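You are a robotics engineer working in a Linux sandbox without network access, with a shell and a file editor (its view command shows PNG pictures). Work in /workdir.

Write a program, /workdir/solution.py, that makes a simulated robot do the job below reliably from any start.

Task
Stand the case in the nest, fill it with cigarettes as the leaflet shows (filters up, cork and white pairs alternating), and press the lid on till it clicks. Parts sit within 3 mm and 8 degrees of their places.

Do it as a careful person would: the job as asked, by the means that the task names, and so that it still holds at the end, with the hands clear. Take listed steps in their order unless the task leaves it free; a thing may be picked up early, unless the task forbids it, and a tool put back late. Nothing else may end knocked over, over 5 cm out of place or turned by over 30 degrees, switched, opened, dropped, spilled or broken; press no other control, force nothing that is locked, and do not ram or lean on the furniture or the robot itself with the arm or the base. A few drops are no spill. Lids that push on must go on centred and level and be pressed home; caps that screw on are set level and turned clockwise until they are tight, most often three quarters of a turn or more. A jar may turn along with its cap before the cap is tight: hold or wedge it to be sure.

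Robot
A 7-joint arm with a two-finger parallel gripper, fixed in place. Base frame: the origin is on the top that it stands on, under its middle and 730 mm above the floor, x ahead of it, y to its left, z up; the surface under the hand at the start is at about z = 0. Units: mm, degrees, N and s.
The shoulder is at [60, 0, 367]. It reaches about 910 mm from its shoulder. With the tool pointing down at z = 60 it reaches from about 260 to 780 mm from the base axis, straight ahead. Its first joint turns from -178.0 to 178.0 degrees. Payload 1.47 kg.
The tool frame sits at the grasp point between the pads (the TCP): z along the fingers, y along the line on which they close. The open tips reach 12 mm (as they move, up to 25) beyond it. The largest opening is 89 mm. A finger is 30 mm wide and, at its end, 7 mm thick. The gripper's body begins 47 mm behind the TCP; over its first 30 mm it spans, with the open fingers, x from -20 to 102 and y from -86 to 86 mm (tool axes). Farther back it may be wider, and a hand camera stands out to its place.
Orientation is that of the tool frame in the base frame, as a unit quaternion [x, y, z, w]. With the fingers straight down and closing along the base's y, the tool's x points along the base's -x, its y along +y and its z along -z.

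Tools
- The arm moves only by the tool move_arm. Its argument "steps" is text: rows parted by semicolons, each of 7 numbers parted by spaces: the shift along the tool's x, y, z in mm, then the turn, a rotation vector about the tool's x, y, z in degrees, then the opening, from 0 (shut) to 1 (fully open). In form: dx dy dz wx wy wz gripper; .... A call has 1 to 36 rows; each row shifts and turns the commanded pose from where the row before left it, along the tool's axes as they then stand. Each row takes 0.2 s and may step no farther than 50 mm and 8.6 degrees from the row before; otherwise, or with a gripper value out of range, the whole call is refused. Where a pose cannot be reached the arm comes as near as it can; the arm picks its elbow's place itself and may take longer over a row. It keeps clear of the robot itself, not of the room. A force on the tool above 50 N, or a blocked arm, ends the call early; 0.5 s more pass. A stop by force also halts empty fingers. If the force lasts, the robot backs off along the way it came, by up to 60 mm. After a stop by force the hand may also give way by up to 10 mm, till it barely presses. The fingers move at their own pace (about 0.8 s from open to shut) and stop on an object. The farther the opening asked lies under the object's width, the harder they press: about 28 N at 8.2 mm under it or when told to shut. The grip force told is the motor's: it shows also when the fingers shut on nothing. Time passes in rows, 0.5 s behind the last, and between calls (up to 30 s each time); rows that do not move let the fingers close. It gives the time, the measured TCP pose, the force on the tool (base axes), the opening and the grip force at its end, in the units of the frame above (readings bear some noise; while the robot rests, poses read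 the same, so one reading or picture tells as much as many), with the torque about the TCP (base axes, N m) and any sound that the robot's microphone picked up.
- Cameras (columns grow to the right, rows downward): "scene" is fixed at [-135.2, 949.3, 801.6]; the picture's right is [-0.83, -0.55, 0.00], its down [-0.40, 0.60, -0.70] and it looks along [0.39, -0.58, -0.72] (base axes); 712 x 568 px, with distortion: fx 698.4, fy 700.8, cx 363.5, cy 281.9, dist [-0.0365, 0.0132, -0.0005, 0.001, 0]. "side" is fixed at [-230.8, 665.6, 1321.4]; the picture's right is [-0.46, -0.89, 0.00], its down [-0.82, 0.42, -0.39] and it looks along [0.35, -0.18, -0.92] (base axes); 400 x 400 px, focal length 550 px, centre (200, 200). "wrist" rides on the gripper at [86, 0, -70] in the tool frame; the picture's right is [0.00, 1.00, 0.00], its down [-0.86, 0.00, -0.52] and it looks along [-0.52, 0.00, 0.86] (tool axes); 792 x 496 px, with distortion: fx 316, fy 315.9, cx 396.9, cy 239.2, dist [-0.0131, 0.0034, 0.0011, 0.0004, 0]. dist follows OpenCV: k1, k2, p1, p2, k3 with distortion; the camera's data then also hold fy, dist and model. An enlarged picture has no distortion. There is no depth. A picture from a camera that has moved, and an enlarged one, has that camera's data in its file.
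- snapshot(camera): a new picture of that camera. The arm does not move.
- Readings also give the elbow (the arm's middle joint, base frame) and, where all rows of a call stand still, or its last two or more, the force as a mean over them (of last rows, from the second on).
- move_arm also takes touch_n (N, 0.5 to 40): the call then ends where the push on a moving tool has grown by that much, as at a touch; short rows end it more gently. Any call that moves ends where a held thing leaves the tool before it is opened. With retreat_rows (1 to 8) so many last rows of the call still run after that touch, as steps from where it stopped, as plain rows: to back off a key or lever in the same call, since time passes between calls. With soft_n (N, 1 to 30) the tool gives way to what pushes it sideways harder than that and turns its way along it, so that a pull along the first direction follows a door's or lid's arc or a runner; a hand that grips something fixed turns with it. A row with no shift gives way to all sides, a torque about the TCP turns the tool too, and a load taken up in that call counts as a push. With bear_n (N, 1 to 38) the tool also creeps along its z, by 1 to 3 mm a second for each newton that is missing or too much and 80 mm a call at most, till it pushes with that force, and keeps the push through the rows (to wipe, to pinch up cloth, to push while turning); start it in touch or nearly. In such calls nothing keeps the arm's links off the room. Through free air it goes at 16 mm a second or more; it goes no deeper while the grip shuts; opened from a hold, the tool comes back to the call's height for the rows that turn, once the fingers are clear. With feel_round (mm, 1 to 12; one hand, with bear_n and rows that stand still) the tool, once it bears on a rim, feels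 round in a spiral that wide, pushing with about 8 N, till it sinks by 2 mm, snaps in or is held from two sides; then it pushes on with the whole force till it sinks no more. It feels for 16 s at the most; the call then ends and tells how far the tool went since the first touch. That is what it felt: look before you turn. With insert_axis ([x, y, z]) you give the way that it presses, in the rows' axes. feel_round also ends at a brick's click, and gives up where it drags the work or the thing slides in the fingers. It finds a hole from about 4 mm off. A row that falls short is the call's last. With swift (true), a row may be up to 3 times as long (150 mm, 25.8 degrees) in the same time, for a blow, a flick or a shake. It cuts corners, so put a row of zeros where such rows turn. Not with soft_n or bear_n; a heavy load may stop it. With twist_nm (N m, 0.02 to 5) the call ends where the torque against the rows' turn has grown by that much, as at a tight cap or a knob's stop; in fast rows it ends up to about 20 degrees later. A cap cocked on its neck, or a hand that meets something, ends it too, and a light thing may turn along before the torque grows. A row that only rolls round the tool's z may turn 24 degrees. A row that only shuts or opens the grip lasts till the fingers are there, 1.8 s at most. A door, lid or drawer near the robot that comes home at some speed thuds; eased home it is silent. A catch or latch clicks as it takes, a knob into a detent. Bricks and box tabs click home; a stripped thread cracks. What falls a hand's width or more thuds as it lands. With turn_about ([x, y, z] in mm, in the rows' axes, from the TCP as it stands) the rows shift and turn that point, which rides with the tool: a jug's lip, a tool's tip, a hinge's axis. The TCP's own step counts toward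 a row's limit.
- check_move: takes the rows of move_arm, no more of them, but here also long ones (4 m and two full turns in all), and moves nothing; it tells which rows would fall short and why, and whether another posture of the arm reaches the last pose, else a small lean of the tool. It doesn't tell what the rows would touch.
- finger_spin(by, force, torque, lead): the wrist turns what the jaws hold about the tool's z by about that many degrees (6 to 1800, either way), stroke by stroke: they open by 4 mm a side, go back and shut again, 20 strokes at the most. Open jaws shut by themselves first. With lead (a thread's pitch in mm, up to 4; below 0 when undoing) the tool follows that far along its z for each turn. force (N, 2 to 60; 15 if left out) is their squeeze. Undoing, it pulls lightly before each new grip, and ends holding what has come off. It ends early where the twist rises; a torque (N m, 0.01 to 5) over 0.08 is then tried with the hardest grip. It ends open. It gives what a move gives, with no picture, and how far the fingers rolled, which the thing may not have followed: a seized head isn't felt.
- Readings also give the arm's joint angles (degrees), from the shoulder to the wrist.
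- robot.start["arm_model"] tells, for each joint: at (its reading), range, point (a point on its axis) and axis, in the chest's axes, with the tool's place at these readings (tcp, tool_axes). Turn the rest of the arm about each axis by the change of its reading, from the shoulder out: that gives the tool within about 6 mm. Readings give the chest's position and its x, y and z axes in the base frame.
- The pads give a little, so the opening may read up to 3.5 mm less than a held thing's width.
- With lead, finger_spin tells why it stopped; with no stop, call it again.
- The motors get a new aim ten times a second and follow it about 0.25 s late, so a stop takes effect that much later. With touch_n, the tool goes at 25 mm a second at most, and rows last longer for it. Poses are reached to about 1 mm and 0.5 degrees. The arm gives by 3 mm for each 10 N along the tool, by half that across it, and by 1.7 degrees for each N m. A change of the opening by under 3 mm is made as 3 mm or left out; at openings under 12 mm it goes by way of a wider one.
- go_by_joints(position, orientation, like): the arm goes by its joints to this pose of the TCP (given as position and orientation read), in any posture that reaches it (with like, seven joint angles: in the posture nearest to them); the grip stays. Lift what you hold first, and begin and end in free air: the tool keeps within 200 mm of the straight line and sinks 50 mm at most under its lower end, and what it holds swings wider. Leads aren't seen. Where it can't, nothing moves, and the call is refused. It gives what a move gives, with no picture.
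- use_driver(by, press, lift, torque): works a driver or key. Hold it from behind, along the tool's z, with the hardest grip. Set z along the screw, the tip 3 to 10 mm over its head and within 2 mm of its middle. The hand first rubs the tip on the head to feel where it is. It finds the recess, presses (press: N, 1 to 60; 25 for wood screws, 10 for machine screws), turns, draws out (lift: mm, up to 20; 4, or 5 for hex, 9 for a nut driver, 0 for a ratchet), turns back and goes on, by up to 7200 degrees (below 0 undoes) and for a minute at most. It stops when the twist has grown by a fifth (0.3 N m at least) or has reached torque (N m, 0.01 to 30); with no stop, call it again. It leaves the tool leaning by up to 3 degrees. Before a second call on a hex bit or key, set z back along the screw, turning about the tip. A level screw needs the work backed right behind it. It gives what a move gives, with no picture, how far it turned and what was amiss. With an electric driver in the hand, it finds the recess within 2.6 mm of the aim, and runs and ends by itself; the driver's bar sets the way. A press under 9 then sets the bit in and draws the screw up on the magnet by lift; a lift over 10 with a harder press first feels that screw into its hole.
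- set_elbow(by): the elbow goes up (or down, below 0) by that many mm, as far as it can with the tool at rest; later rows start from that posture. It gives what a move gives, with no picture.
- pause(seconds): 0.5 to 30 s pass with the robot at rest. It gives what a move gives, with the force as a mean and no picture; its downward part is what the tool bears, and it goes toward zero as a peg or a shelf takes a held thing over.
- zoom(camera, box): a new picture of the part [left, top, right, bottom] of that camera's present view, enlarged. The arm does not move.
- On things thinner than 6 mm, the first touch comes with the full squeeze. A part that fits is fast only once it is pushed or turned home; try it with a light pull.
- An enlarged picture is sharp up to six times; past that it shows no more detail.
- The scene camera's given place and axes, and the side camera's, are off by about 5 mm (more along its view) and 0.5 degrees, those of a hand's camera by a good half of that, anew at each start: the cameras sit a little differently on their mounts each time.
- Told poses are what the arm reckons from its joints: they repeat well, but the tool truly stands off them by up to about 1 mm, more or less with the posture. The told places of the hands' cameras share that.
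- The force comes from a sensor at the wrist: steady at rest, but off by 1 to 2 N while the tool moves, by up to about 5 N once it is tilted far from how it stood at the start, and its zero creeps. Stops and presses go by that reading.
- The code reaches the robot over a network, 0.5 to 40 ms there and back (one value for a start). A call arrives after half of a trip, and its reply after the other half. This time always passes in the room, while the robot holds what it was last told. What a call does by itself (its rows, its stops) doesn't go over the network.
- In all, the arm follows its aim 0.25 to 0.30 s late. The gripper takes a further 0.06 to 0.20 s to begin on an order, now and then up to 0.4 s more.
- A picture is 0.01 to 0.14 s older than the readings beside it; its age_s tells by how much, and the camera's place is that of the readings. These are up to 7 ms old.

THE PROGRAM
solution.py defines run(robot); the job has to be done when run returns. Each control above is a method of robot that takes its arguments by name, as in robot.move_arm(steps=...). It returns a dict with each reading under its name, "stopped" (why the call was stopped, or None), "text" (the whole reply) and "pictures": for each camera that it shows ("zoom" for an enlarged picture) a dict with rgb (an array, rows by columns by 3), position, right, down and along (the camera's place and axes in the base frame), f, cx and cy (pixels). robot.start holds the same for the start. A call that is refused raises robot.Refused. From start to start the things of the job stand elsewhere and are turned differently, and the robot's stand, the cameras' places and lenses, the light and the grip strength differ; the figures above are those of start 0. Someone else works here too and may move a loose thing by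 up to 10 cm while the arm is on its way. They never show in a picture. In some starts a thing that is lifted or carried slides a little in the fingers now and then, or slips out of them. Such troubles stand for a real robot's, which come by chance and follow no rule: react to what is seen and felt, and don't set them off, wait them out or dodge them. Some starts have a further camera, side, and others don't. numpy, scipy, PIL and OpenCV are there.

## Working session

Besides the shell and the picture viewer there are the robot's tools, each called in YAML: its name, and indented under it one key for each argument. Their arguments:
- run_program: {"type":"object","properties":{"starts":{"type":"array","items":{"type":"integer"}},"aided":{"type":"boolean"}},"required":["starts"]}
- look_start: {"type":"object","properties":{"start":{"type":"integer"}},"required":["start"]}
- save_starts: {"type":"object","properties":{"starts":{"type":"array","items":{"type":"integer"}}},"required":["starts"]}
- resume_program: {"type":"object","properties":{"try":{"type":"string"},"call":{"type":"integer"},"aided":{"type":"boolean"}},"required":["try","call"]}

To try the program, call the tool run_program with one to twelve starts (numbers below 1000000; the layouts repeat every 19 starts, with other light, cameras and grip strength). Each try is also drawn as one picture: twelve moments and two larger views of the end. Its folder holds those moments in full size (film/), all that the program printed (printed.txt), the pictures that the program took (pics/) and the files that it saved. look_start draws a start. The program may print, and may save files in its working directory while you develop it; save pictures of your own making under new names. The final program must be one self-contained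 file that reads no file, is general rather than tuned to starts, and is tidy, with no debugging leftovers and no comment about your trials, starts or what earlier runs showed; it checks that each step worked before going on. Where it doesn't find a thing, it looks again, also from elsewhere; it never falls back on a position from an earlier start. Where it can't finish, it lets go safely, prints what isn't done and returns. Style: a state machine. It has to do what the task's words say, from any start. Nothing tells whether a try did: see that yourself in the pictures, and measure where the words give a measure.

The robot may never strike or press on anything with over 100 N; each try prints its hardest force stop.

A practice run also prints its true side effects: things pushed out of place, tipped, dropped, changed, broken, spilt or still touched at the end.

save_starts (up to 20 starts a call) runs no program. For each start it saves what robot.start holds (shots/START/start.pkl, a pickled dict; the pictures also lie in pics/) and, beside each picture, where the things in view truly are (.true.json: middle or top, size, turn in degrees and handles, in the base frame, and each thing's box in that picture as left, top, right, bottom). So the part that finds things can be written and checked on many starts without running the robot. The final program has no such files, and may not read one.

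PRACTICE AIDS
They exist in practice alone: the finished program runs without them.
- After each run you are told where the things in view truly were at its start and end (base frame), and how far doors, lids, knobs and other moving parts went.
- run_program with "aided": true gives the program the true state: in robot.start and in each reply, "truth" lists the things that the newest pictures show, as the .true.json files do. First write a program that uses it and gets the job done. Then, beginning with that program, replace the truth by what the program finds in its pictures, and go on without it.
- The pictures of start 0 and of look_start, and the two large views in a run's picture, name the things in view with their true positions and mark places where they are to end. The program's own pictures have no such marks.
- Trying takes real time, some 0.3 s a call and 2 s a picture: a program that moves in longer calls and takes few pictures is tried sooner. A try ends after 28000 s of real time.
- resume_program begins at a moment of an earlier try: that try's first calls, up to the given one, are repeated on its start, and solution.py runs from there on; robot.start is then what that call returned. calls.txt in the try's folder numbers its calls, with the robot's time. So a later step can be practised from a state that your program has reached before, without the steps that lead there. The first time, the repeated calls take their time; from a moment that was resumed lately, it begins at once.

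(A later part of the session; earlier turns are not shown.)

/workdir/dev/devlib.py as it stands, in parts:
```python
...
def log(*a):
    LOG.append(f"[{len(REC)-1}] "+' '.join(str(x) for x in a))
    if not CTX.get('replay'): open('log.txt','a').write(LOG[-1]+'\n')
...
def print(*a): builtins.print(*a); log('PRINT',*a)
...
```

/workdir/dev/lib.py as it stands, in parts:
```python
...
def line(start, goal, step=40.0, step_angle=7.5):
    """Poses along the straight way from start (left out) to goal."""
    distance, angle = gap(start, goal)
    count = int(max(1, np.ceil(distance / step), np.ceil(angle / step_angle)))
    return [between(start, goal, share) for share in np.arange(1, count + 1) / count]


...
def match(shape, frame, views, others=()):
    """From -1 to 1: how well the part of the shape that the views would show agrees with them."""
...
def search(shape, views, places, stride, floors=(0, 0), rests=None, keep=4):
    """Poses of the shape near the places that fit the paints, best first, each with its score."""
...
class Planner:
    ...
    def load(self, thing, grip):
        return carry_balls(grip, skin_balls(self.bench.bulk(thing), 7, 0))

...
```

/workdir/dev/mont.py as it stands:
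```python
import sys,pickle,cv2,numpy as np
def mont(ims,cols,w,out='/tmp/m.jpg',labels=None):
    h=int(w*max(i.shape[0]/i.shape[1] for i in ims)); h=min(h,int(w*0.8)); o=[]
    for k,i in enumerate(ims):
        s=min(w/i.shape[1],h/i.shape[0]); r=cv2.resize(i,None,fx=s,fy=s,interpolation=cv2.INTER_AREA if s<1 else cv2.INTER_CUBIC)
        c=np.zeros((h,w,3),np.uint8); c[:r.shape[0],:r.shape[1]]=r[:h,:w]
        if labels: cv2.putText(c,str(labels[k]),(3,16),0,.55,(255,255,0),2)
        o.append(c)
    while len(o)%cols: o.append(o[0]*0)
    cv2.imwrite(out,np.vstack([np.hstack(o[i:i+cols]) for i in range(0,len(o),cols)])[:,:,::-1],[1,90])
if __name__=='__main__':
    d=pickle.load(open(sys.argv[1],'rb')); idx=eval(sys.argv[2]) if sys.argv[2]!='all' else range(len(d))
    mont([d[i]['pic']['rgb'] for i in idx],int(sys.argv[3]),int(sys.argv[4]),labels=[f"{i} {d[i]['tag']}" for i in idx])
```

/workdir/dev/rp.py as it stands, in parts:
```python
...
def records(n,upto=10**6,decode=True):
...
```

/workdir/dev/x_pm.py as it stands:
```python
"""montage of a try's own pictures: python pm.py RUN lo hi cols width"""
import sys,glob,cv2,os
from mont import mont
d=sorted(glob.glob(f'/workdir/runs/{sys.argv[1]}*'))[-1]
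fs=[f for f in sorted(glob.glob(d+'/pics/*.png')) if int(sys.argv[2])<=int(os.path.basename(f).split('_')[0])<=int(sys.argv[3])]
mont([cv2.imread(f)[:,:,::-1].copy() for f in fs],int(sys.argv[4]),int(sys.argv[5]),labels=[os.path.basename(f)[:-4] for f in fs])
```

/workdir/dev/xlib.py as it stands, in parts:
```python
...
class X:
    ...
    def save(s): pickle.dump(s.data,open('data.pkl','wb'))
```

View /workdir/runs/033_start46734/film.png

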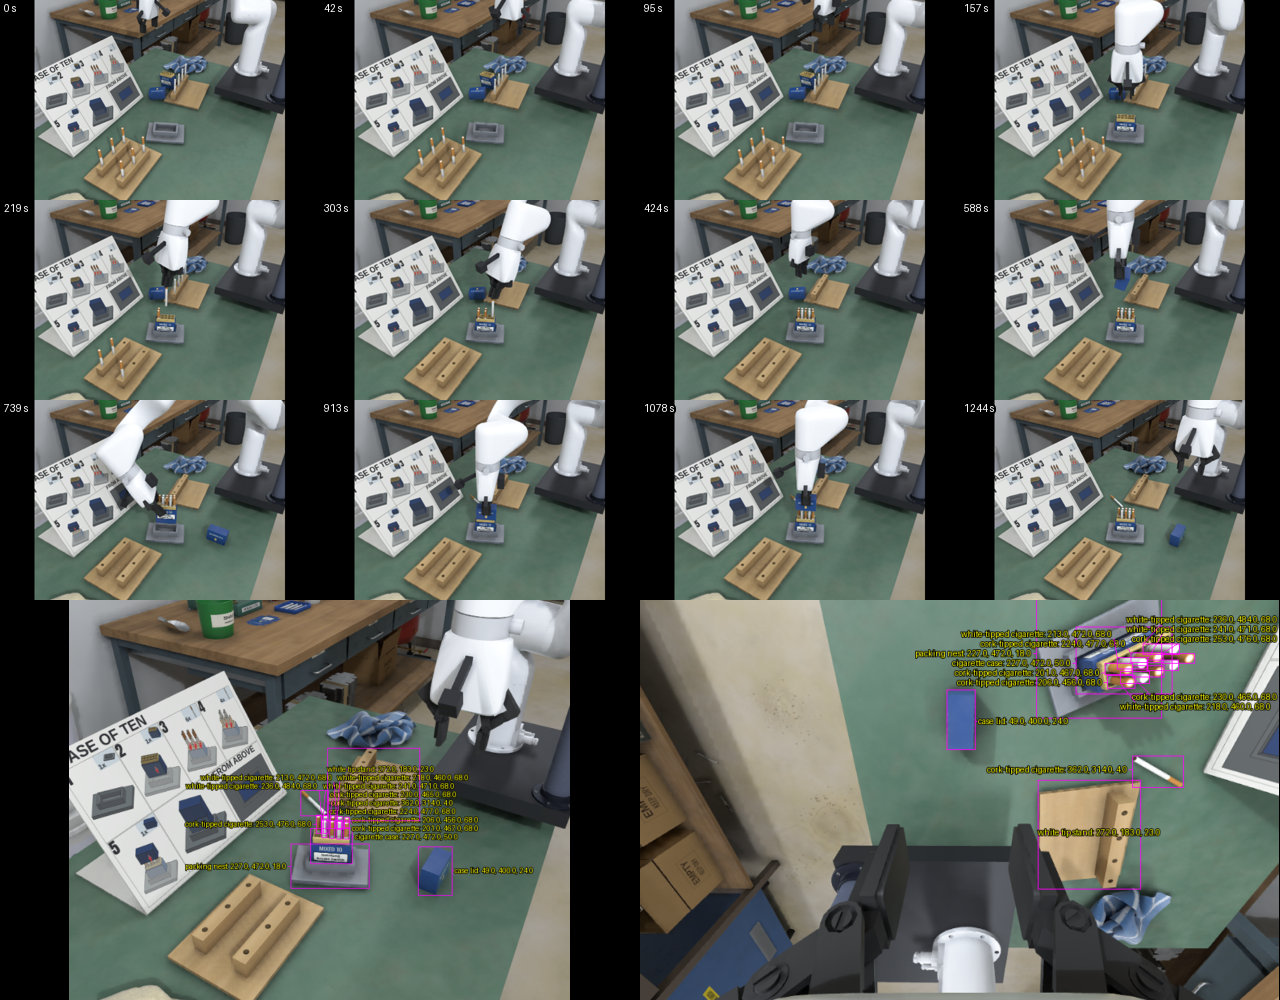

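```bash
cd /workdir/dev && awk -F'[][]' '$2>400' ../runs/033_start46734/log.txt | grep -v "scene case\|target case" | cut -c1-170 | head -90; python x_pm.py 033_start46734 294 316 4 480
```

```text
[402] confirm case [282.  355.9  37.2] tilt 89.9 moved [ 0.6 -0.5 -0.2] 0.2deg q0.87 m0.87 err [-0.  -0.1  1.2] tilt 90
[405] grip True 34.0
[409]   target nest [227.3 472.8  17.8] tilt 0.0 moved [ 0.8 -0.1 -0.2] 0.1deg q0.93 m0.85 err [ 0.3  0.8 -0.2] tilt 0
[410]   scene nest q0.97
[410]   held(2) case [225.1 472.2 107.9] tilt 0.4 moved [-1.1 -0.4  0.3] 0.6deg q0.70 m0.70 err [ 0.1  0.2 -0.1] tilt 0
[413]   target nest [226.7 472.7  17.3] tilt 0.0 moved [-0.6 -0.1 -0.7] 0.1deg q0.86 m0.94 err [-0.3  0.7 -0.7] tilt 0
[414]   scene nest q0.94
[414]   held(2) case [227.7 472.9  81.9] tilt 0.6 moved [-0.   0.  -0.5] 0.6deg q0.69 m0.70 err [-0.3  0.9 -0.1] tilt 1
[416]   REPLY move_arm stopped in row 13: touch [249.6, 483.1, 73.8] | None [-0.2, 0.4, 0.6] 34.0
[417] lowered case [227.  472.7  14.4] [-0.3  0.4  0.7]
[423] identify case [226.6 473.2  50.5] tilt 0.5 moved [-0.4  0.5  0.1] 0.7deg q0.86 m0.82 err [-0.4  1.2  0.5] tilt 0
[427] untwist [ 79.1   3.5  11.3 147.   -1.2  29.7 -15.9]
[429] identify lid [ 49.4 399.3  25.5] tilt 0.1 moved [-0.6 -0.7  0.4] 0.6deg q0.79 m0.84 err [-0.6  1.3  1.5] tilt 0
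[429] choose lid 2 w72/88 skew 0 lean 7/8 head 89/115 to [226.9 473.   74.5] 0.5s
[431] confirm lid [ 49.5 399.1  25.5] tilt 0.2 moved [ 0.1 -0.2 -0. ] 0.1deg q0.76 m0.86 err [-0.5  1.1  1.5] tilt 0
[434] grip False 68.0
[436] PRINT fetch: the fingers missed the lid
[441] identify lid [ 50.4 399.4  25. ] tilt 0.2 moved [ 0.9  0.3 -0.5] 0.7deg q0.71 m0.73 err [1.4 1.4 1. ] tilt 0
[441] choose lid 2 w72/88 skew 0 lean 0/0 head 90/115 to [226.9 473.   74.5] 0.2s
[443] confirm lid [ 50.7 399.3  25.3] tilt 0.2 moved [ 0.3 -0.1  0.3] 0.4deg q0.75 m0.88 err [1.7 1.3 1.3] tilt 0
[446] grip False 68.0
[448] PRINT fetch: the fingers missed the lid
[453] identify lid [ 52.  399.2  25.5] tilt 0.1 moved [ 1.3 -0.2  0.2] 0.3deg q0.74 m0.67 err [1.  1.2 1.5] tilt 0
[453] choose lid 2 w72/88 skew 0 lean 8/8 head 90/115 to [226.9 473.   74.5] 0.6s
[455] confirm lid [ 52.2 399.2  25.5] tilt 0.2 moved [ 0.1  0.1 -0. ] 0.3deg q0.76 m0.77 err [1.2 1.2 1.5] tilt 0
[458] grip False 68.0
[460] PRINT fetch: the fingers missed the lid
[465] identify lid [ 53.9 399.7  25.7] tilt 0.1 moved [1.8 0.5 0.2] 0.3deg q0.76 m0.66 err [1.9 1.7 1.7] tilt 0
[465] choose lid 2 w72/88 skew 0 lean 0/0 head 90/115 to [226.9 473.   74.5] 0.7s
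[467] confirm lid [ 54.2 400.   25.6] tilt 0.2 moved [ 0.3  0.2 -0.1] 0.3deg q0.76 m0.87 err [2.2 2.  1.6] tilt 0
[470] grip False 68.0
[472] PRINT fetch: the fingers missed the lid
[477] identify lid [ 54.  399.2  25.9] tilt 1.8 moved [-0.2 -0.8  0.3] 1.9deg q0.68 m0.73 err [0.  1.2 1.9] tilt 0
[477] choose lid 2 w35/51 skew 0 lean 2/0 head 179/25 to [226.9 473.   74.5] 0.4s
[479] untwist [ 83.2   5.    4.9 144.8  -0.8  30.5 -64.1]
[481] confirm lid [ 55.2 398.4  26.6] tilt 0.4 moved [ 1.2 -0.8  0.7] 1.5deg q0.76 m0.86 err [1.2 0.4 2.6] tilt 0
[484] grip True 32.5
[489]   held(2) lid [227.3 474.3 176.7] tilt 0.6 moved [ 1.   0.7 -1.7] 0.2deg q0.67 m0.86 err [0.3 0.3 0.7] tilt 0
[493]   held(2) lid [225.  471.4 151.2] tilt 0.8 moved [-1.8 -1.  -1.3] 0.6deg q0.68 m0.92 err [-1.  -1.6  0.2] tilt 1
[495]   REPLY move_arm stopped in row 17: touch [227.9, 473.2, 136.2] | None [-0.2, 0.1, 0.9] 33.2
[497] felt 10.101900210545324
[501]   held(2) lid [229.4 474.2 153.5] tilt 0.4 moved [1.6 1.  1.1] 0.4deg q0.68 m0.89 err [0.4 0.2 0.5] tilt 1
[503]   REPLY move_arm stopped in row 16: touch [224.4, 471.9, 136.8] | None [-0.5, 0.6, 0.7] 33.2
[505] felt 12.336221581147328
[509]   held(1) lid [224.9 472.5 151.8] tilt 0.8 moved [-1.3 -0.7 -0.1] 0.9deg q0.79 m0.87 err [-1.1 -0.5 -0.2] tilt 0
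[512]   held(1) lid [230.8 476.6 153.1] tilt 0.5 moved [0.2 0.1 0. ] 0.0deg q0.82 m0.88 err [-1.2 -0.4  0.1] tilt 1
[514]   REPLY move_arm stopped in row 9: touch [233.6, 476.7, 168.7] | None [0.0, 0.6, 1.5] 33.2
[519]   held(1) lid [230.3 475.9 152.7] tilt 0.0 moved [-0.1 -0.1  0. ] 0.1deg q0.80 m0.88 err [ 0.3 -0.1  0.7] tilt 1
[521]   REPLY move_arm stopped in row 9: touch [229.0, 475.4, 169.2] | None [-0.9, 0.7, 1.2] 33.2
[526]   held(2) lid [232.7 475.9 151.6] tilt 0.8 moved [ 1.   0.5 -1. ] 0.6deg q0.61 m0.89 err [ 0.7 -0.1 -1.4] tilt 1
[528]   REPLY move_arm stopped in row 17: touch [232.2, 476.0, 136.6] | None [-1.7, -0.1, 0.6] 33.2
[530] felt 9.147753866241601
[531] PRINT deliver: the lid does not go in
[536] identify case [227.4 473.4  51.5] tilt 0.3 moved [-4.  -2.3  1.3] 0.3deg q0.85 m0.55 err [-0.6  0.4  1.5] tilt 0
[540]   held(2) lid [227.8 474.1 180.7] tilt 1.0 moved [0.1 0.5 1.8] 1.0deg q0.66 m0.89 err [0.8 0.1 0.7] tilt 1
[544]   held(2) lid [227.6 473.5 153. ] tilt 0.2 moved [0.2 0.2 0.1] 0.2deg q0.71 m0.88 err [0.6 0.5 1. ] tilt 0
[546]   REPLY move_arm stopped in row 16: touch [227.1, 472.6, 136.7] | None [-0.6, 0.1, 1.2] 33.2
[548] felt 11.039110831072378
[552]   held(2) lid [227.9 473.8 152.4] tilt 0.3 moved [-0.2 -0.  -0.4] 0.3deg q0.72 m0.88 err [0.9 0.8 0.4] tilt 1
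[554]   REPLY move_arm stopped in row 16: touch [225.0, 472.1, 136.6] | None [-0.8, 0.2, 1.5] 33.2
[556] felt 12.396371262644763
[560]   held(2) lid [227.3 473.9 152.1] tilt 0.4 moved [-0.3 -0.3  0. ] 0.3deg q0.70 m0.90 err [0.3 0.9 0.1] tilt 1
[562]   REPLY move_arm stopped in row 16: touch [229.4, 473.5, 136.1] | None [-0.7, 0.5, 2.0] 33.2
[564] felt 12.07448327090168
[568]   held(2) lid [227.4 474.1 152.3] tilt 0.9 moved [0.3 0.  0.2] 0.5deg q0.69 m0.90 err [0.4 0.1 0.3] tilt 1
[570]   REPLY move_arm stopped in row 9: touch [223.7, 471.7, 167.9] | None [-0.4, 1.0, 2.0] 33.2
[575]   held(2) lid [227.2 473.6 152. ] tilt 0.1 moved [-0.   0.2 -0.5] 0.1deg q0.68 m0.89 err [ 1.2  0.6 -0. ] tilt 1
[577]   REPLY move_arm stopped in row 17: touch [228.3, 474.6, 136.3] | None [-0.4, 0.8, 1.0] 33.2
[579] felt 10.922429773492809
[580] PRINT deliver: the lid does not go in
[585] identify case [227.5 473.4  50.9] tilt 0.0 moved [ 0.7 -0.4  0.7] 0.3deg q0.90 m0.70 err [-0.5  0.4  0.9] tilt 0
[589]   held(2) lid [227.  473.3 178.7] tilt 0.1 moved [-0.4 -0.3  0.1] 0.1deg q0.67 m0.91 err [ 0.   0.3 -0.3] tilt 1
[593]   held(2) lid [228.  473.9 152.5] tilt 0.2 moved [ 0.8 -0.1  1. ] 0.2deg q0.72 m0.90 err [ 1.  -0.1  0.5] tilt 1
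[595]   REPLY move_arm stopped in row 16: touch [226.0, 473.2, 136.7] | None [-0.7, 0.7, 1.4] 33.2
[597] felt 11.121201877588305
[601]   held(2) lid [227.2 473.8 152.5] tilt 0.2 moved [-0.3  0.3 -0.6] 0.7deg q0.69 m0.90 err [1.2 0.8 0.5] tilt 1
[603]   REPLY move_arm stopped in row 16: touch [224.9, 471.8, 136.4] | None [-0.9, 0.4, 2.0] 33.2
[605] felt 12.763836009782949
[609]   held(2) lid [227.4 473.7 151.7] tilt 0.1 moved [-0.2 -0.1 -0.3] 0.2deg q0.70 m0.88 err [0.4 0.7 0.7] tilt 1
[611]   REPLY move_arm stopped in row 16: touch [227.8, 473.3, 136.2] | None [-0.4, 0.8, 1.8] 33.2
[613] felt 11.597971430538735
[617]   held(2) lid [227.6 474.  152.3] tilt 0.5 moved [-0.3 -0.3  0.3] 0.3deg q0.69 m0.89 err [0.6 1.  1.3] tilt 1
[619]   REPLY move_arm stopped in row 9: touch [223.6, 470.6, 167.8] | None [-1.0, 1.0, 1.8] 33.2
[624]   held(2) lid [226.3 472.7 151.6] tilt 0.2 moved [ 0.2  0.3 -0.2] 0.2deg q0.70 m0.89 err [0.3 0.7 0.6] tilt 1
[626]   REPLY move_arm stopped in row 16: touch [228.7, 473.3, 136.2] | None [-0.5, 0.7, 1.7] 33.2
[628] felt 12.483189805675181
[629] PRINT deliver: the lid does not go in
[633]   held(1) lid [ 50.7 399.5  66. ] tilt 1.4 moved [ 0.7 -1.1  1.6] 1.2deg q0.83 m0.80 err [ 0.7 -0.5  2. ] tilt 1
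[635]   REPLY move_arm stopped in row 15: touch [49.0, 400.8, 50.2] | None [-0.7, 0.7, 1.1] 33.2
[636] lowered lid [ 49.2 400.1   2. ] [-0.7  0.9  0.9]
```

View /tmp/m.jpg

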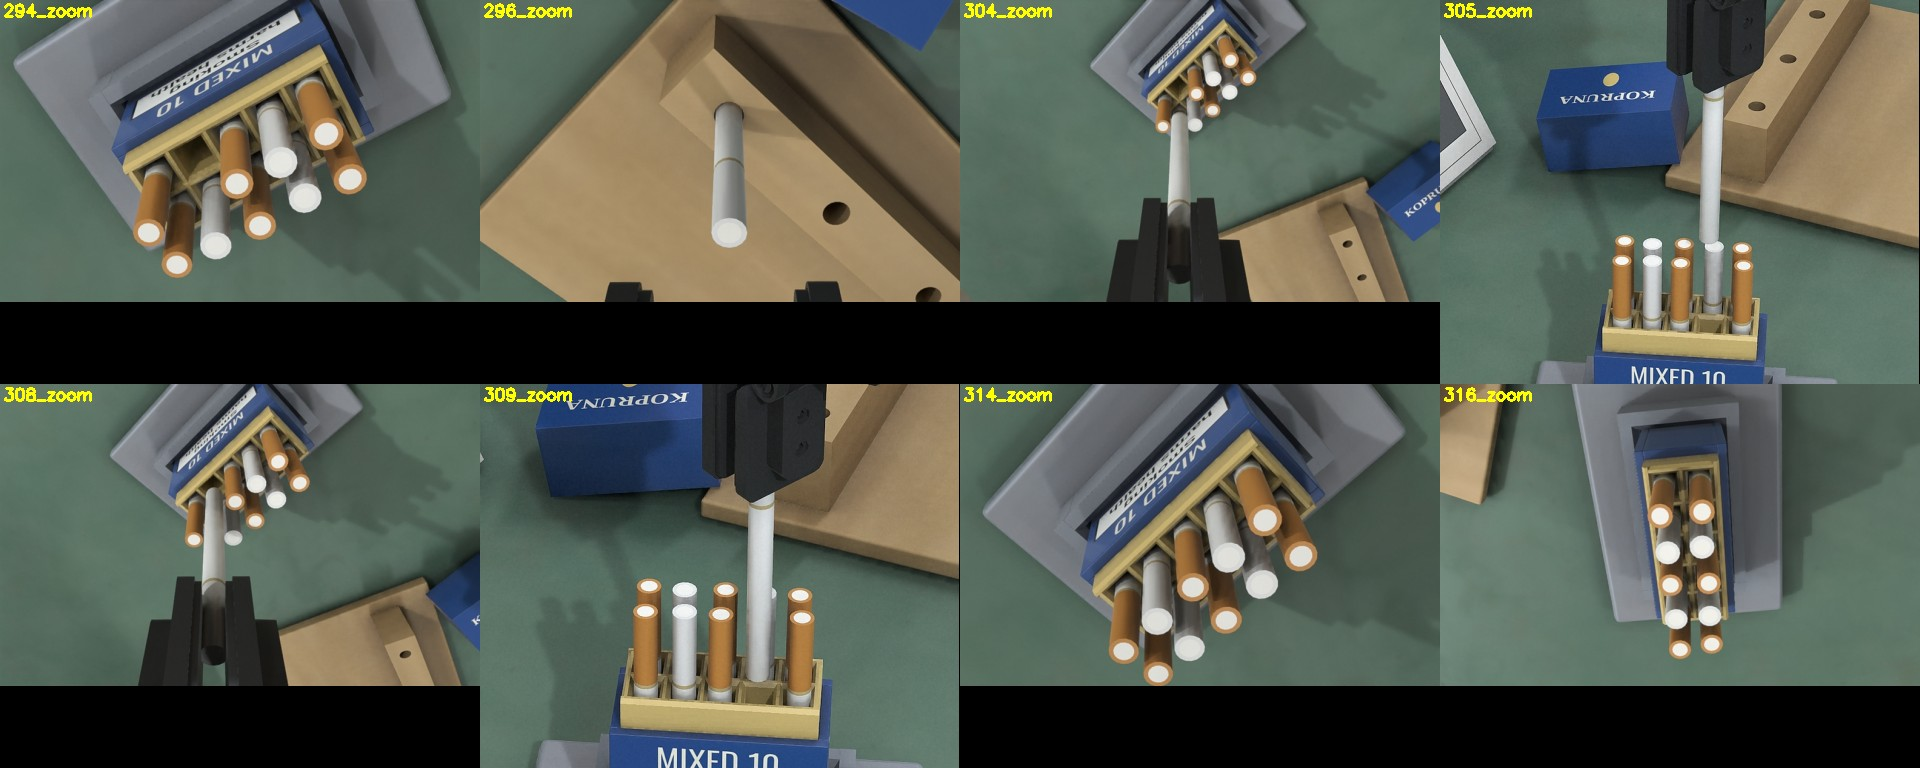

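```bash
cd /workdir/dev && sed -n 112,221p p3_shapes.py; cat > t_lg.py <<'E'
import re,glob,sys
for f in sorted(glob.glob('/workdir/runs/*/log.txt')):
    run=f.split('/')[3]
    if run[:3]<sys.argv[1]: continue
    cur=None; out=[]; cw=''
    for l in open(f):
        m=re.search(r'choose (\w+) \d+ w(\d+)/\d+ skew (\d+) lean (\d+)/(\d+).* to \[(.*?)\]',l)
        if m: cur=m[1]; desc=f'w{m[2]} l{m[5]}'; z=float(m[6].split()[2])
        elif 'choose' in l and 'NONE' not in l: cur=None
        if cur=='case' and 'grip' in l: cw=l.split()[-1]
        if cur=='lid' and z>60:
            if ' grip ' in l: out.append(f'[{desc} g{l.split()[-1]}')
            if 'felt' in l: out.append('f%.1f'%float(l.split()[-1]))
            if 'touch' in l: w=l.split()[-1]
            if 'lowered lid' in l: out.append('z%.1f w%s]'%(float(l.split('[')[2].split(']')[0].split()[2])-74,w))
    print(run[:3],run[9:],'case',cw,*out[:9])
E
python t_lg.py 026
```

```text
class Packet(Shape):
    """The case or its lid. The frame is in the middle of the lower end, with x along the width."""

    rests = [np.eye(4), pose(turn([90, 0, 0])), pose(turn([0, 90, 0])), pose(turn([180, 0, 0]))]
    floors = (0, BOARD_TOP + 1)
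    telltale = ("navy or gold", 35, 55)
    squeeze = 9

    def grasps(self):
        """The ways to take it by two opposite faces of its blue part."""
        body, grasps = self.boxes[0], []
        variants = [*itertools.product((11, 17, 25, 32), (0, -9, 9), (16, 8), (0,)),
                    *itertools.product((17, 24), (0,), (20,), (-14, -7, 7, 14))]
        for axis, side, angle in itertools.product(range(3), (-1, 1), np.arange(0, 360, 7.5)):
            across, width = np.eye(3)[axis] * side, np.ptp(self.corners[:, axis])
            ahead = turn(across * angle) @ np.eye(3)[axis - 1]
            axes = np.c_[np.cross(across, ahead), across, ahead]
            surface = body.middle - ahead * (body.half / np.maximum(np.abs(ahead), 1e-6)).min()
            for depth, aside, play, skew in variants:
                tips = surface + ahead * depth + axes[:, 0] * aside
                tips[axis] = self.middle[axis]
                worth = (2, 0, -6)[axis] - abs(depth - 25) / 4 - abs(aside) / 3 - (play < 16) * 4 - abs(skew)
                grasps.append(Grasp(axes, tips, width, worth, play, skew))
        return grasps


class Cigarette(Shape):
    """Its frame is at the lit end, with z towards the filter."""

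    rests = [pose(turn([90, 0, 0]))]
    twins = [flat_pose(0, 0, 0, angle) for angle in range(0, 360, 15)]
    squeeze = 3

    def __init__(self, kind):
        super().__init__(kind + " cigarette", [(block(7, 7, 0, CIGARETTE_LENGTH), None)], 50)
        self.kind = kind

    def grasps(self):
        """The ways to take it: from an end, near an end with a corner of the fingers, or across."""
        ways = [(pitch, UP * (CIGARETTE_LENGTH - 18), 0, 16) for pitch in (0, 10, 20, 30, 45, -15, -30)]
        for pitch, beyond, play in itertools.product((35, 45, 55, 65, -45, -55), (3, 1.7), (16, 8)):
            tips = np.sign(pitch) * (level(0) * beyond - 15 * hand_axes(0, pitch)[:, 0]) + UP * (CIGARETTE_LENGTH - 14)
            ways.append((pitch, tips, 2 * beyond - 14 - (play < 16) * 4, play))
        for height, pitch, play in itertools.product((55, 70, 85, 96, 104), (90, -90), (16, 8)):
            tips = UP * height + 3 * hand_axes(0, pitch)[:, 2]
            ways.append((pitch, tips, -10 - (height - 50) / 15 - (play < 16) * 4, play))
        turns = [end @ twin for end in (np.eye(4), self.upended) for twin in self.twins]
        return [Grasp(frame[:3, :3] @ hand_axes(0, pitch), carry(frame, tips), CIGARETTE_WIDTH, worth, play)
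                for frame in turns for pitch, tips, worth, play in ways]

    def squared(self, frame):
        """The same pose, rolled so that its y axis is level."""
        return pose(turn([0, 0, bearing(frame[:3, 2])]) @ turn([0, tilt(frame), 0]), frame[:3, 3])

    def outline(self, eye, rough):
        radius, ahead = CIGARETTE_WIDTH / 2, bearing(eye)
        spread = np.degrees(np.arccos(min(1, radius / np.hypot(*eye[:2]))))
        points = [level(ahead + side * spread) * radius + UP * z for side in (-1, 1) for z in np.arange(2, 99, 2.5)]
        directions = [UP] * len(points)
        for z in (0, CIGARETTE_LENGTH - FILTER_LENGTH, CIGARETTE_LENGTH):
            end_seen = (z == 0 and eye[2] < 0) or (z == CIGARETTE_LENGTH and eye[2] > z)
            for angle in ahead + np.linspace(-55, 55, 19) + 180 * end_seen:
                points.append(level(angle) * radius + UP * z)
                directions.append(level(angle + 90))
        return np.array(points), np.array(directions)


def cell_seat(column, row):
    """The pose of a cigarette in a cell, in the case's frame."""
    return pose(place=(column * CELL_PITCH, row * CELL_PITCH / 2, CASE_FLOOR))


def make_case():
    def mark(point, normal, paint):
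        label = paint == "blue" and abs(normal[1]) > 0.5 and abs(point[0]) < 29 and 16 < point[2] < 37
        return "label" if label else paint

    edges = rectangle(CASE_WIDTH, CASE_DEPTH, 0) + rectangle(CASE_WIDTH, CASE_DEPTH, CASE_SHOULDER)
    edges += posts(CASE_WIDTH, CASE_DEPTH, 0, CASE_SHOULDER) + rectangle(66.1, 28.2, CASE_SHOULDER)
    edges += posts(66.1, 28.2, CASE_SHOULDER, 69) + rectangle(64.2, 26.3, CASE_HEIGHT)
    for cell in CELLS:
        edges += rectangle(CELL_MOUTH, CELL_MOUTH, CASE_HEIGHT, cell_seat(*cell)[:2, 3])
    solids = [(block(CASE_WIDTH, CASE_DEPTH, 0, CASE_SHOULDER), "blue"),
              (block(66, 28, CASE_SHOULDER, CASE_HEIGHT), "gold")]
    return Packet("case", solids, 6, edges, mark)


def make_lid():
    def mark(point, normal, paint):
        if abs(normal[1]) > 0.5 and abs(point[0]) < 29 and 29 < point[2] < 38:
            return "print"
        if abs(normal[1]) > 0.5 and abs(point[0]) < 5 and 7 < point[2] < 21:
            return None
        return "hollow" if normal[2] < -0.5 else paint

    edges = rectangle(CASE_WIDTH, CASE_DEPTH, 0) + rectangle(CASE_WIDTH, CASE_DEPTH, LID_HEIGHT)
    edges += posts(CASE_WIDTH, CASE_DEPTH, 0, LID_HEIGHT)
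    lid = Packet("lid", [(block(CASE_WIDTH, CASE_DEPTH, 0, LID_HEIGHT), "blue")], 6, edges, mark)
    for side, x, z in itertools.product((-1, 1), (-2, 2), (11, 14, 17)):
        lid.add_patch((x, side * CASE_DEPTH / 2, z), (0, side * 70, 0), "gold")
    return lid


def make_nest():
    edges = rectangle(90.7, 53, NEST_HEIGHT) + rectangle(79.3, 41.4, NEST_HEIGHT)
    nest = Shape("nest", [(block(140, 96, 0, 12), "grey"), (block(90.7, 53, 12, NEST_HEIGHT), "grey")], 9, edges)
    nest.all_edges = points_along(edges + rectangle(139.4, 95.4, 11.5))
    nest.telltale = ("grey", 20, 100)
026 100 case 71.0
026 101 case 71.2 [w72 l68 g71.2 z2.4 w72.4]
026 102 case 70.7 [w72 l45 g69.2 f4.3 z6.1 w70.7]
026 95 case 33.9 [w72 l67 g70.0 z1.9 w71.8]
026 96 case 70.8 [w72 l60 g70.0 z1.8 w71.5]
026 97 case 71.2 [w72 l53 g69.1 f2.7 z2.3 w71.2]
026 98 case 70.7 [w72 l52 g70.7 z1.9 w72.5]
026 99 case 70.8 [w72 l68 g70.0 z1.4 w71.6]
027 100 case 71.0 [w72 l52 g71.0 z1.5 w72.5]
027 103 case 72.8 [w72 l0 g70.7 z2.4 w72.3]
027 104 case 70.7 [w72 l60 g70.4 z0.5 w0.0]
027 105 case 71.2 [w72 l53 g71.2 z1.9 w72.5]
027 106 case 70.8 [w72 l45 g70.8 z1.6 w72.5]
027 107 case 71.2 [w72 l37 g70.8 z2.0 w72.4]
027 108 case 34.1 [w72 l38 g70.4 z1.9 w71.9]
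027 97 case 70.8 [w72 l53 g69.6 z1.1 w71.2]
028 109 case 34.0 [w72 l60 g70.0 f-0.9 z2.1 w72.0]
028 110 case 70.8 [w72 l53 g70.4 z2.1 w72.0]
028 111 case 34.3 [w72 l68 g70.5 z1.6 w72.4]
028 112 case 71.0 [w72 l53 g71.0 z1.4 w72.3]
028 113 case 34.1 [w72 l45 g70.1 [w72 l45 g69.8 z3.7 w71.6]
028 114 case 34.4 [w72 l67 g71.2 z2.4 w72.5]
028 115 case 71.0 [w72 l60 g70.0 z0.4 w71.9]
028 116 case 70.4 [w72 l53 g70.0 z2.2 w71.6]
030 4750 case 34.6 [w72 l68 g71.3 z1.7 w72.7]
031 20007 case 34.0 [w72 l52 g70.8 z1.6 w72.4]
031 20103 case 70.7
031 21111 case 70.8 [w72 l53 g70.8 z2.1 w72.5]
031 22222 case 71.2 [w72 l38 g70.8 z-73.4 w70.8] [w72 l15 g71.2 z-72.8 w70.8] [w72 l52 g70.8 z0.2 w70.8]
031 23456 case 71.1 [w72 l53 g71.1 z1.8 w72.8]
031 24680 case 73.6 [w72 l38 g70.4 f-0.3 z0.6 w72.1]
031 25007 case 70.0 [w72 l15 g68.5 f3.8 z3.7 w70.0]
031 26001 case 71.2 [w72 l68 g71.2 z2.6 w72.4]
032 30001 case 34.0 [w72 l45 g70.7 z1.8 w72.5]
032 30117 case 70.9 [w72 l53 g70.9 z1.8 w72.4]
032 31234 case 70.8 [w72 l53 g70.8 z1.8 w72.5]
032 32345 case 71.2 [w72 l45 g71.2 z0.1 w72.4]
032 33456 case 34.1 [w72 l68 g70.5 z2.4 w72.3]
032 34567 case 70.0 [w72 l45 g69.6 z1.3 w71.8]
032 35678 case 71.2 [w72 l52 g70.4 z0.4 w0.0]
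032 36789 case 71.3 [w72 l53 g70.9 z2.1 w72.4]
032 37890 case 70.8 [w72 l45 g69.9 z2.1 w71.7]
032 38901 case 70.8 [w72 l45 g69.5 f0.8 z1.2 w71.3]
033 40014 case 34.0 [w72 l68 g69.9 f1.6 z1.7 w71.5]
033 40528 case 34.0 [w72 l60 g70.7 z1.4 w72.4]
033 41042 case 70.9 [w72 l53 g70.9 z1.8 w72.4]
033 41556 case 69.9 [w72 l60 g69.9 z1.7 w71.8]
033 44659 case 70.8 [w72 l68 g70.8 z1.8 w72.5]
033 45173 case 71.0 [w72 l52 g69.6 z1.9 w71.6]
033 45687 case 70.7 [w72 l45 g70.7 z1.8 w72.4]
033 46220 case 70.8 [w72 l37 g70.8 z0.6 w0.0]
033 46734 case 34.0 [w72 l38 g68.8 f9.5 f9.0 f9.4 f12.4 f10.0 f10.2 f10.3 f9.1
033 47248 case 34.0 [w72 l45 g70.0 f10.2 f7.9 f7.7 f9.0 f-0.4 z0.1 w71.6]
033 48276 case 33.9 [w72 l68 g70.7 z1.0 w72.4]
```

```bash
cd /workdir/dev; cat > t_w.py <<'E'
import rp,sys
R=rp.records(sys.argv[1],int(sys.argv[3]),decode=False)
for i in range(int(sys.argv[2]),int(sys.argv[3])):
    n,k,r=R[i]
    if n in('zoom','check_move'): continue
    t=r.get('truth'); 
    print(i,n,{a:b for a,b in k.items() if a not in('steps','insert_axis')},k.get('steps','').split(' ')[-1],r.get('position'),r.get('width'),r.get('gripper_force'),r.get('contact_force'),(r.get('text','').split('\n')[0][:200] if 'feel_round' in k else ''))
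E
python t_w.py 033_start46734 288 308; echo; python t_w.py 033_start41042 284 302
```

```text
289 move_arm {'touch_n': 5} 0.9955 [368.6, 311.9, 47.7] 88.0 0.1 [-0.1, 0.8, 1.0] 
290 move_arm {} 0.9955 [368.9, 309.6, 46.2] 88.0 0.0 [-0.4, 0.5, 0.7] 
291 move_arm {} 0.7143 [368.8, 310.1, 46.6] 68.8 21.8 [-1.8, 1.2, 3.6] 
292 move_arm {} 0.7143 [369.7, 308.5, 96.1] 68.8 21.9 [0.1, 0.5, 0.7] 
293 move_arm {} 0.7143 [219.9, 493.3, 209.3] 68.8 22.0 [-0.5, 0.9, 0.6] 
294 move_arm {'touch_n': 3} 0.7143 [219.8, 492.3, 208.1] 68.8 21.4 [-0.3, 0.5, 0.6] 
297 move_arm {} 0.7143 [218.2, 492.8, 209.3] 68.8 22.4 [-0.2, 0.3, 0.5] 
298 move_arm {'touch_n': 3} 0.7143 [218.4, 493.1, 182.7] 68.8 22.5 [-0.2, 0.3, 0.7] 
301 move_arm {} 0.7143 [219.1, 494.0, 183.2] 68.8 22.5 [-0.2, 0.1, 0.7] 
302 move_arm {'touch_n': 4} 0.7143 [218.0, 494.1, 139.9] 70.5 25.7 [-0.2, 0.3, 1.1] 
303 pause {'seconds': 0.5}  [218.0, 494.0, 140.0] 70.5 26.1 [-0.1, 0.5, 0.9] 
304 move_arm {'bear_n': 9, 'feel_round': 4} 0.7143 [213.0, 497.0, 138.7] 70.5 27.1 [2.1, -0.1, 8.7] clock: 475.2
305 move_arm {} 0.7143 [210.2, 496.3, 179.5] 70.5 26.8 [0.0, 0.4, 0.5] 
306 move_arm {'touch_n': 3} 0.7143 [218.3, 493.5, 182.9] 70.5 26.6 [-0.5, 0.2, 0.4] 

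284 move_arm {} 0.7143 [468.5, 121.8, 186.9] 70.9 21.3 [0.0, 0.4, -0.3] 
285 move_arm {'touch_n': 3} 0.7143 [468.6, 122.4, 161.2] 70.9 21.1 [0.1, 0.4, -0.3] 
288 move_arm {} 0.7143 [468.7, 122.4, 161.9] 70.9 20.9 [0.0, 0.4, -0.3] 
289 move_arm {'touch_n': 4} 0.7143 [469.0, 123.2, 109.1] 72.4 25.4 [-0.6, 1.0, 1.4] 
290 pause {'seconds': 0.5}  [469.0, 123.2, 109.1] 72.4 25.9 [-0.4, 1.0, 0.9] 
291 move_arm {} 0.9955 [468.8, 122.3, 109.0] 88.9 0.1 [-0.2, 0.5, -0.3] 
292 move_arm {} 0.9955 [511.4, 131.7, 141.6] 88.9 0.1 [-0.2, 0.4, -0.4] 
293 move_arm {} 0.9955 [438.9, 132.4, 223.9] 88.9 0.0 [0.2, 0.3, -0.2] 
295 move_arm {} 0.9955 [448.7, 102.7, 224.6] 88.9 0.0 [0.1, 0.4, -0.3] 
297 move_arm {} 0.0000 [448.5, 102.7, 224.3] 0.0 20.4 [0.1, 0.4, -0.4] 
298 move_arm {} 0.0000 [455.9, 120.2, 164.3] 0.0 20.5 [0.0, 0.2, -0.1] 
299 move_arm {'touch_n': 4} 0.0000 [455.9, 120.8, 147.8] 0.0 22.1 [0.1, 0.1, 0.5] 
300 move_arm {'bear_n': 12} 0.0000 [458.2, 121.1, 146.2] 0.0 22.1 [-1.5, -0.1, 11.3] 
301 move_arm {} 0.0000 [455.8, 119.9, 200.0] 0.0 20.1 [0.2, 0.2, -0.3] 
```

```bash
cd /workdir/dev && cat xlib.py | head -40; cat x_feel.py | head -60; grep -n "0.7143" ../runs/033_start46734/calls.txt | head -3 | cut -c1-200; sed -n 326,332p ../runs/033_start46734/calls.txt | cut -c1-160
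```

```text
import numpy as np, pickle, cv2
from scipy.spatial.transform import Rotation as Rot
def rotv(v): return Rot.from_rotvec(np.asarray(v,float),degrees=True).as_matrix()
def hand(heading,pitch=0):
    return rotv([0,0,heading])@np.diag([1.,-1,-1])@rotv([0,pitch,0])
def wrap(a): return (a+180)%360-180
class X:
    def __init__(s,robot):
        s.robot=robot; s.take(robot.start); s.p=s.mp.copy(); s.R=s.mR.copy(); s.g=1; s.data=[]
    def take(s,r):
        s.r=r; s.mp=np.array(r['position']); s.mR=Rot.from_quat(r['orientation']).as_matrix(); return r
    def rows(s,poses,g=None,**kw):
        if g is not None: s.g=g
        out=[];p0,R0=s.p,s.R
        for p,R in poses:
            out.append(' '.join('%.4f'%v for v in [*(R0.T@(p-p0)),*Rot.from_matrix(R0.T@R).as_rotvec(degrees=True),s.g])); p0,R0=p,R
        for i in range(0,len(out),36):
            r=s.take(s.robot.move_arm(steps=';'.join(out[i:i+36]),**kw))
            if r['stopped']: break
        s.p,s.R=p0,R0
        e=s.mp-s.p; a=Rot.from_matrix(s.mR@s.R.T).as_rotvec(degrees=True)
        if r['stopped'] or np.linalg.norm(e)>3 or np.linalg.norm(a)>1.5:
            print('  RESET',np.round(e,1),np.round(a,1),r['stopped']); s.p,s.R=s.mp.copy(),s.mR.copy()
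        return r
    def go(s,p,R=None,g=None,step=40,**kw):
        p=np.array(p,float); R=s.R if R is None else R
        def hd(R): return np.degrees(np.arctan2(R[0,1],-R[1,1]))
        az0=np.degrees(np.arctan2(s.p[1],s.p[0]-60)); az1=np.degrees(np.arctan2(p[1],p[0]-60))
        h0=az0+wrap(hd(s.R)-az0); h1=az1+wrap(hd(R)-az1)
        A0=rotv([0,0,-h0])@s.R; A1=rotv([0,0,-h1])@R; rv=Rot.from_matrix(A0.T@A1).as_rotvec(degrees=True)
        n=int(max(1,np.ceil(np.linalg.norm(p-s.p)/step),np.ceil((abs(h1-h0)+np.linalg.norm(rv))/8)))
        return s.rows([(s.p+(p-s.p)*t,rotv([0,0,h0+(h1-h0)*t])@A0@rotv(rv*t)) for t in np.arange(1,n+1)/n],g,**kw)
    def grip(s,g): return s.rows([(s.p,s.R)],g)
    def look(s,tag,T,rad):
        c=s.mp+s.mR@[86.4,0,-70.3]; A=s.mR@np.array([[0,1,0],[-.8566,0,-.516],[-.516,0,.8566]]).T
        q=A.T@(np.array(T)-c); u=396.9+316*q[0]/q[2]; v=239.2+316*q[1]/q[2]; h=316*rad/q[2]
        z=s.robot.zoom(camera='wrist',box=[int(max(0,u-1.6*h)),int(max(0,v-h)),int(min(792,u+1.6*h)),int(min(496,v+h))])
        s.keep(tag,z['pictures']['zoom']); return z
    def scene(s,tag,T,rad,cam='scene'):
        sc=s.robot.start['pictures'][cam]; H,W=sc['rgb'].shape[:2]

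def run(robot):
    import pickle
    OFF,FORCE,WIDE=PARAMS
    first=pickle.load(open('/workdir/runs/016_start26/rec.pkl','rb'))[2]
    robot.start.setdefault('arm_model',first['arm_model']); robot.start.setdefault('stopped',None)
    a=Arm(robot); a.opening=63.5
    def show(tag):
        T=robot.snapshot(camera='scene').get('truth') or []; T=T['things'] if isinstance(T,dict) else T
        print(tag,a.tool[:3,3],a.force,a.clicks,(a.stopped or '')[17:70],[(t['centre'],t['tilt']) for t in T if t['name'] in('case lid','cigarette case')])
    a.slide(level(142)*OFF[0]+level(52)*OFF[1]); z=a.tool[2,3]
    a.slide(-UP*55,4,touch_n=4); show('down')
    if z-a.tool[2,3]<48:
        a.follow([a.aim]*2,bear_n=FORCE,feel_round=WIDE,insert_axis=list(-a.tool[2,:3])); show('feel')
    a.open_to(88); a.slide(-a.tool[:3,2]*55); a.slide(UP*60); show('open')
    a.opening=0; a.move(pose(hand_axes(142),(270,354,122+25+40)),40); a.slide(-UP*25); a.slide(-UP*22,2.5,touch_n=4); show('touch')
    spot=a.tool[:3,3]
    for f in (7,11,15,19,24,30,38):
        back=(spot-a.tool[:3,3]+0.15*a.force)*(1,1,0)
        a.follow(line(a.aim,shifted(a.aim,back),9)+[shifted(a.aim,back)]*5,bear_n=f); show(f)
        if a.clicks: break
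    a.slide(UP*50); show('end')
326 536.1 s move_arm
327 537.1 s pause
328 554.3 s move_arm
329 555.8 s move_arm
330 556.7 s move_arm
331 556.8 s zoom
332 557.1 s zoom
```

```bash
cd /workdir/dev && python - <<'E'
import rp
R=rp.records('033_start46734',500,decode=False)
for i in (289,290,291,292,301,302,303,304,433,434,483,484): print(i,R[i][0],R[i][2].get('clock'))
E
awk '$2>438 && $2<480' ../runs/033_start46734/calls.txt | tr '\n' ';'; head -5 ../runs/033_start46734/calls.txt; tail -2 ../runs/033_start46734/calls.txt
```

```text
289 move_arm 435.7
290 move_arm 436.4
291 move_arm 438.9
292 move_arm 440.2
301 move_arm 453.1
302 move_arm 457.1
303 pause 458.1
304 move_arm 475.2
433 move_arm 780.8
434 move_arm 783.1
483 move_arm 867.3
484 move_arm 869.0
291 438.9 s move_arm;292 440.2 s move_arm;293 446.7 s move_arm;294 447.5 s move_arm;295 447.5 s zoom;296 447.8 s zoom;297 449.4 s move_arm;298 451.1 s move_arm;299 451.1 s zoom;300 451.5 s zoom;301 453.1 s move_arm;302 457.1 s move_arm;303 458.1 s pause;304 475.2 s move_arm;305 476.8 s move_arm;306 477.8 s move_arm;307 477.8 s zoom;308 478.2 s zoom;309 479.8 s move_arm;1 1.9 s move_arm
2 2.6 s move_arm
3 5.3 s go_by_joints
4 11.2 s move_arm
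5 11.2 s snapshot
638 1242.0 s move_arm
639 1244.2 s move_arm
```

```bash
cd /workdir/dev && cat > ../solution.py <<'E'
def run(robot):
    def g(w):
        r=robot.move_arm(steps=f"0 0 0 0 0 0 {w/88.9:.4f}"); r=robot.pause(seconds=0.5); return r['width'],r['gripper_force']
    print(robot.start['position'],robot.start['width'])
    for w in (72,71,70,69,68,67,66,63.5,55):
        a=g(w); b=g(80); print(w,a,b)
    print('step down',[(w,g(w)) for w in (63.5,66.6,69.7)])
    g(80)
    print('step down',[(w,g(w)) for w in (63.5,68.5)])
    g(80)
E
```

```text
(no output)
```

resume_program:
  try: "033_start46734"
  call: 290
  aided: true

```text
start 46734: the program ran to its end; ended at 493 s after 50 calls; force stops 0; side effects: wj case lid broken; picture: runs/034_start46734/film.png
truly, at the start (base frame, mm): packing nest middle [227.0, 472.0, 18.0], turned 25.0 degrees; cigarette case middle [378.0, 184.0, 43.0], turned -12.0 degrees; cork-tipped cigarette middle [225.0, 730.0, 61.0], turned 90.0 degrees; cork-tipped cigarette middle [225.0, 675.0, 61.0], turned 90.0 degrees; cork-tipped cigarette middle [225.0, 620.0, 61.0], turned 90.0 degrees; cork-tipped cigarette middle [305.0, 730.0, 61.0], turned 90.0 degrees; cork-tipped cigarette middle [305.0, 675.0, 61.0], turned 90.0 degrees; cork-tipped cigarette middle [305.0, 620.0, 61.0], turned 90.0 degrees; white-tipped cigarette middle [301.0, 263.0, 61.0], turned 98.0 degrees; white-tipped cigarette middle [308.0, 214.0, 61.0], turned 98.0 degrees; white-tipped cigarette middle [316.0, 164.0, 61.0], turned 98.0 degrees; white-tipped cigarette middle [323.0, 115.0, 61.0], turned 98.0 degrees; case lid middle [378.0, 281.0, 23.0], turned -156.0 degrees; filter flannel middle [375.0, -53.0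, 20.0], its own corners [[363.0, -58.0, 1.0], [298.0, -140.0, 10.0], [328.0, -141.0, 41.0], [498.0, 9.0, 1.0]], 26% lying open; white tip stand middle [272.0, 183.0, 23.0], turned -82.0 degrees; case leaflet middle [532.0, 523.0, 133.0], turned -91.0 degrees
truly, at the end (base frame, mm): packing nest middle [227.0, 472.0, 18.0], turned 25.0 degrees; cigarette case middle [228.0, 472.0, 50.0], turned 25.0 degrees; cork-tipped cigarette middle [208.0, 456.0, 68.0], turned 84.0 degrees; cork-tipped cigarette middle [231.0, 466.0, 68.0], turned 85.0 degrees; cork-tipped cigarette middle [253.0, 477.0, 68.0], turned 85.0 degrees; cork-tipped cigarette middle [202.0, 466.0, 68.0], turned 84.0 degrees; cork-tipped cigarette middle [226.0, 478.0, 68.0], turned 86.0 degrees; cork-tipped cigarette middle [248.0, 489.0, 68.0], turned 84.0 degrees; white-tipped cigarette middle [214.0, 471.0, 68.0], turned 115.0 degrees; white-tipped cigarette middle [219.0, 461.0, 68.0], turned 146.0 degrees; white-tipped cigarette middle [237.0, 482.0, 68.0], turned 131.0 degrees; white-tipped cigarette middle [242.0, 472.0, 68.0], turned 130.0 degrees; case lid middle [378.0, 277.0, 23.0], turned -156.0 degrees; white tip stand middle [272.0, 183.0, 23.0], turned -82.0 degrees; case leaflet middle [532.0, 523.0, 133.0], turned -91.0 degrees; filter flannel middle [375.0, -53.0, 20.0], its own corners [[363.0, -58.0, 1.0], [298.0, -140.0, 10.0], [328.0, -141.0, 41.0], [498.0, 9.0, 1.0]], 26% lying open
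[369.2, 309.5, 46.0] 88.0
72 (72.5, 0.6) (80.5, 0.2)
71 (71.2, 0.8) (80.5, 0.0)
70 (79.5, 0.0) (80.0, 0.1)
69 (70.0, 3.0) (80.0, 0.1)
68 (70.0, 5.1) (79.5, 0.0)
67 (69.5, 10.3) (80.0, 0.0)
66 (69.2, 14.6) (79.5, 0.1)
63.5 (68.0, 16.3) (79.5, 0.1)
55 (64.8, 26.5) (80.5, 0.0)
step down [(63.5, (65.5, 9.9)), (66.6, (66.5, 0.7)), (69.7, (69.5, 0.0))]
step down [(63.5, (65.5, 9.3)), (68.5, (68.5, 0.1))]
```

```bash
cd /workdir/dev && cat > t_gf.py <<'E'
import re,glob,sys,rp,pickle,os
out=[]
for f in sorted(glob.glob('/workdir/runs/*/log.txt')):
    run=f.split('/')[3]
    if run[:3]<'020' or not os.path.exists(f.replace('log.txt','rec.pkl')): continue
    R=rp.records(run,decode=False); cur=None
    for l in open(f):
        m=re.search(r'choose (\w+)',l)
        if m and 'NONE' not in l: cur=m[1]
        m=re.match(r'\[(\d+)\] grip (\w+)',l)
        if m:
            i=int(m[1]); n,k,r=R[i]; r2=R[i+1][2]
            out.append((run,i,cur,float(k['steps'].split()[-1])*88.9,r['width'],r['gripper_force'],r2.get('width'),r2.get('gripper_force')))
pickle.dump(out,open('/tmp/grips.pkl','wb'))
E
python t_gf.py; python - <<'E'
import pickle,numpy as np,cv2
G=pickle.load(open('/tmp/grips.pkl','rb'))
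import collections
print(collections.Counter((g[2],round(g[3])) for g in G))
from PIL import Image,ImageDraw
im=Image.new('RGB',(1500,500),'white'); d=ImageDraw.Draw(im)
for j,(lo,hi,sel) in enumerate([(66,74,lambda g:g[3]>60),(30,38,lambda g:20<g[3]<40),(4,12,lambda g:g[3]<10)]):
    for w in range(lo,hi+1): x=j*500+30+(w-lo)/(hi-lo)*440; d.line([x,20,x,470],fill='#ddd'); d.text((x,475),str(w),fill='black')
    for F in range(0,36,5): y=470-F*12.5; d.line([j*500+30,y,j*500+470,y],fill='#ddd'); d.text((j*500+5,y),str(F),fill='black')
    for g in G:
        if sel(g):
            x=j*500+30+(g[4]-lo)/(hi-lo)*440; y=470-g[5]*12.5; c={'lid':'red','case':'blue'}.get(g[2],'green'); d.ellipse([x-3,y-3,x+3,y+3],outline=c)
im.save('/tmp/g.png')
E
```

```text
Counter({('cork', 5): 657, ('white', 5): 406, ('lid', 64): 147, ('case', 64): 95, ('case', 26): 27, ('lid', 39): 6, ('lid', 26): 3})
```

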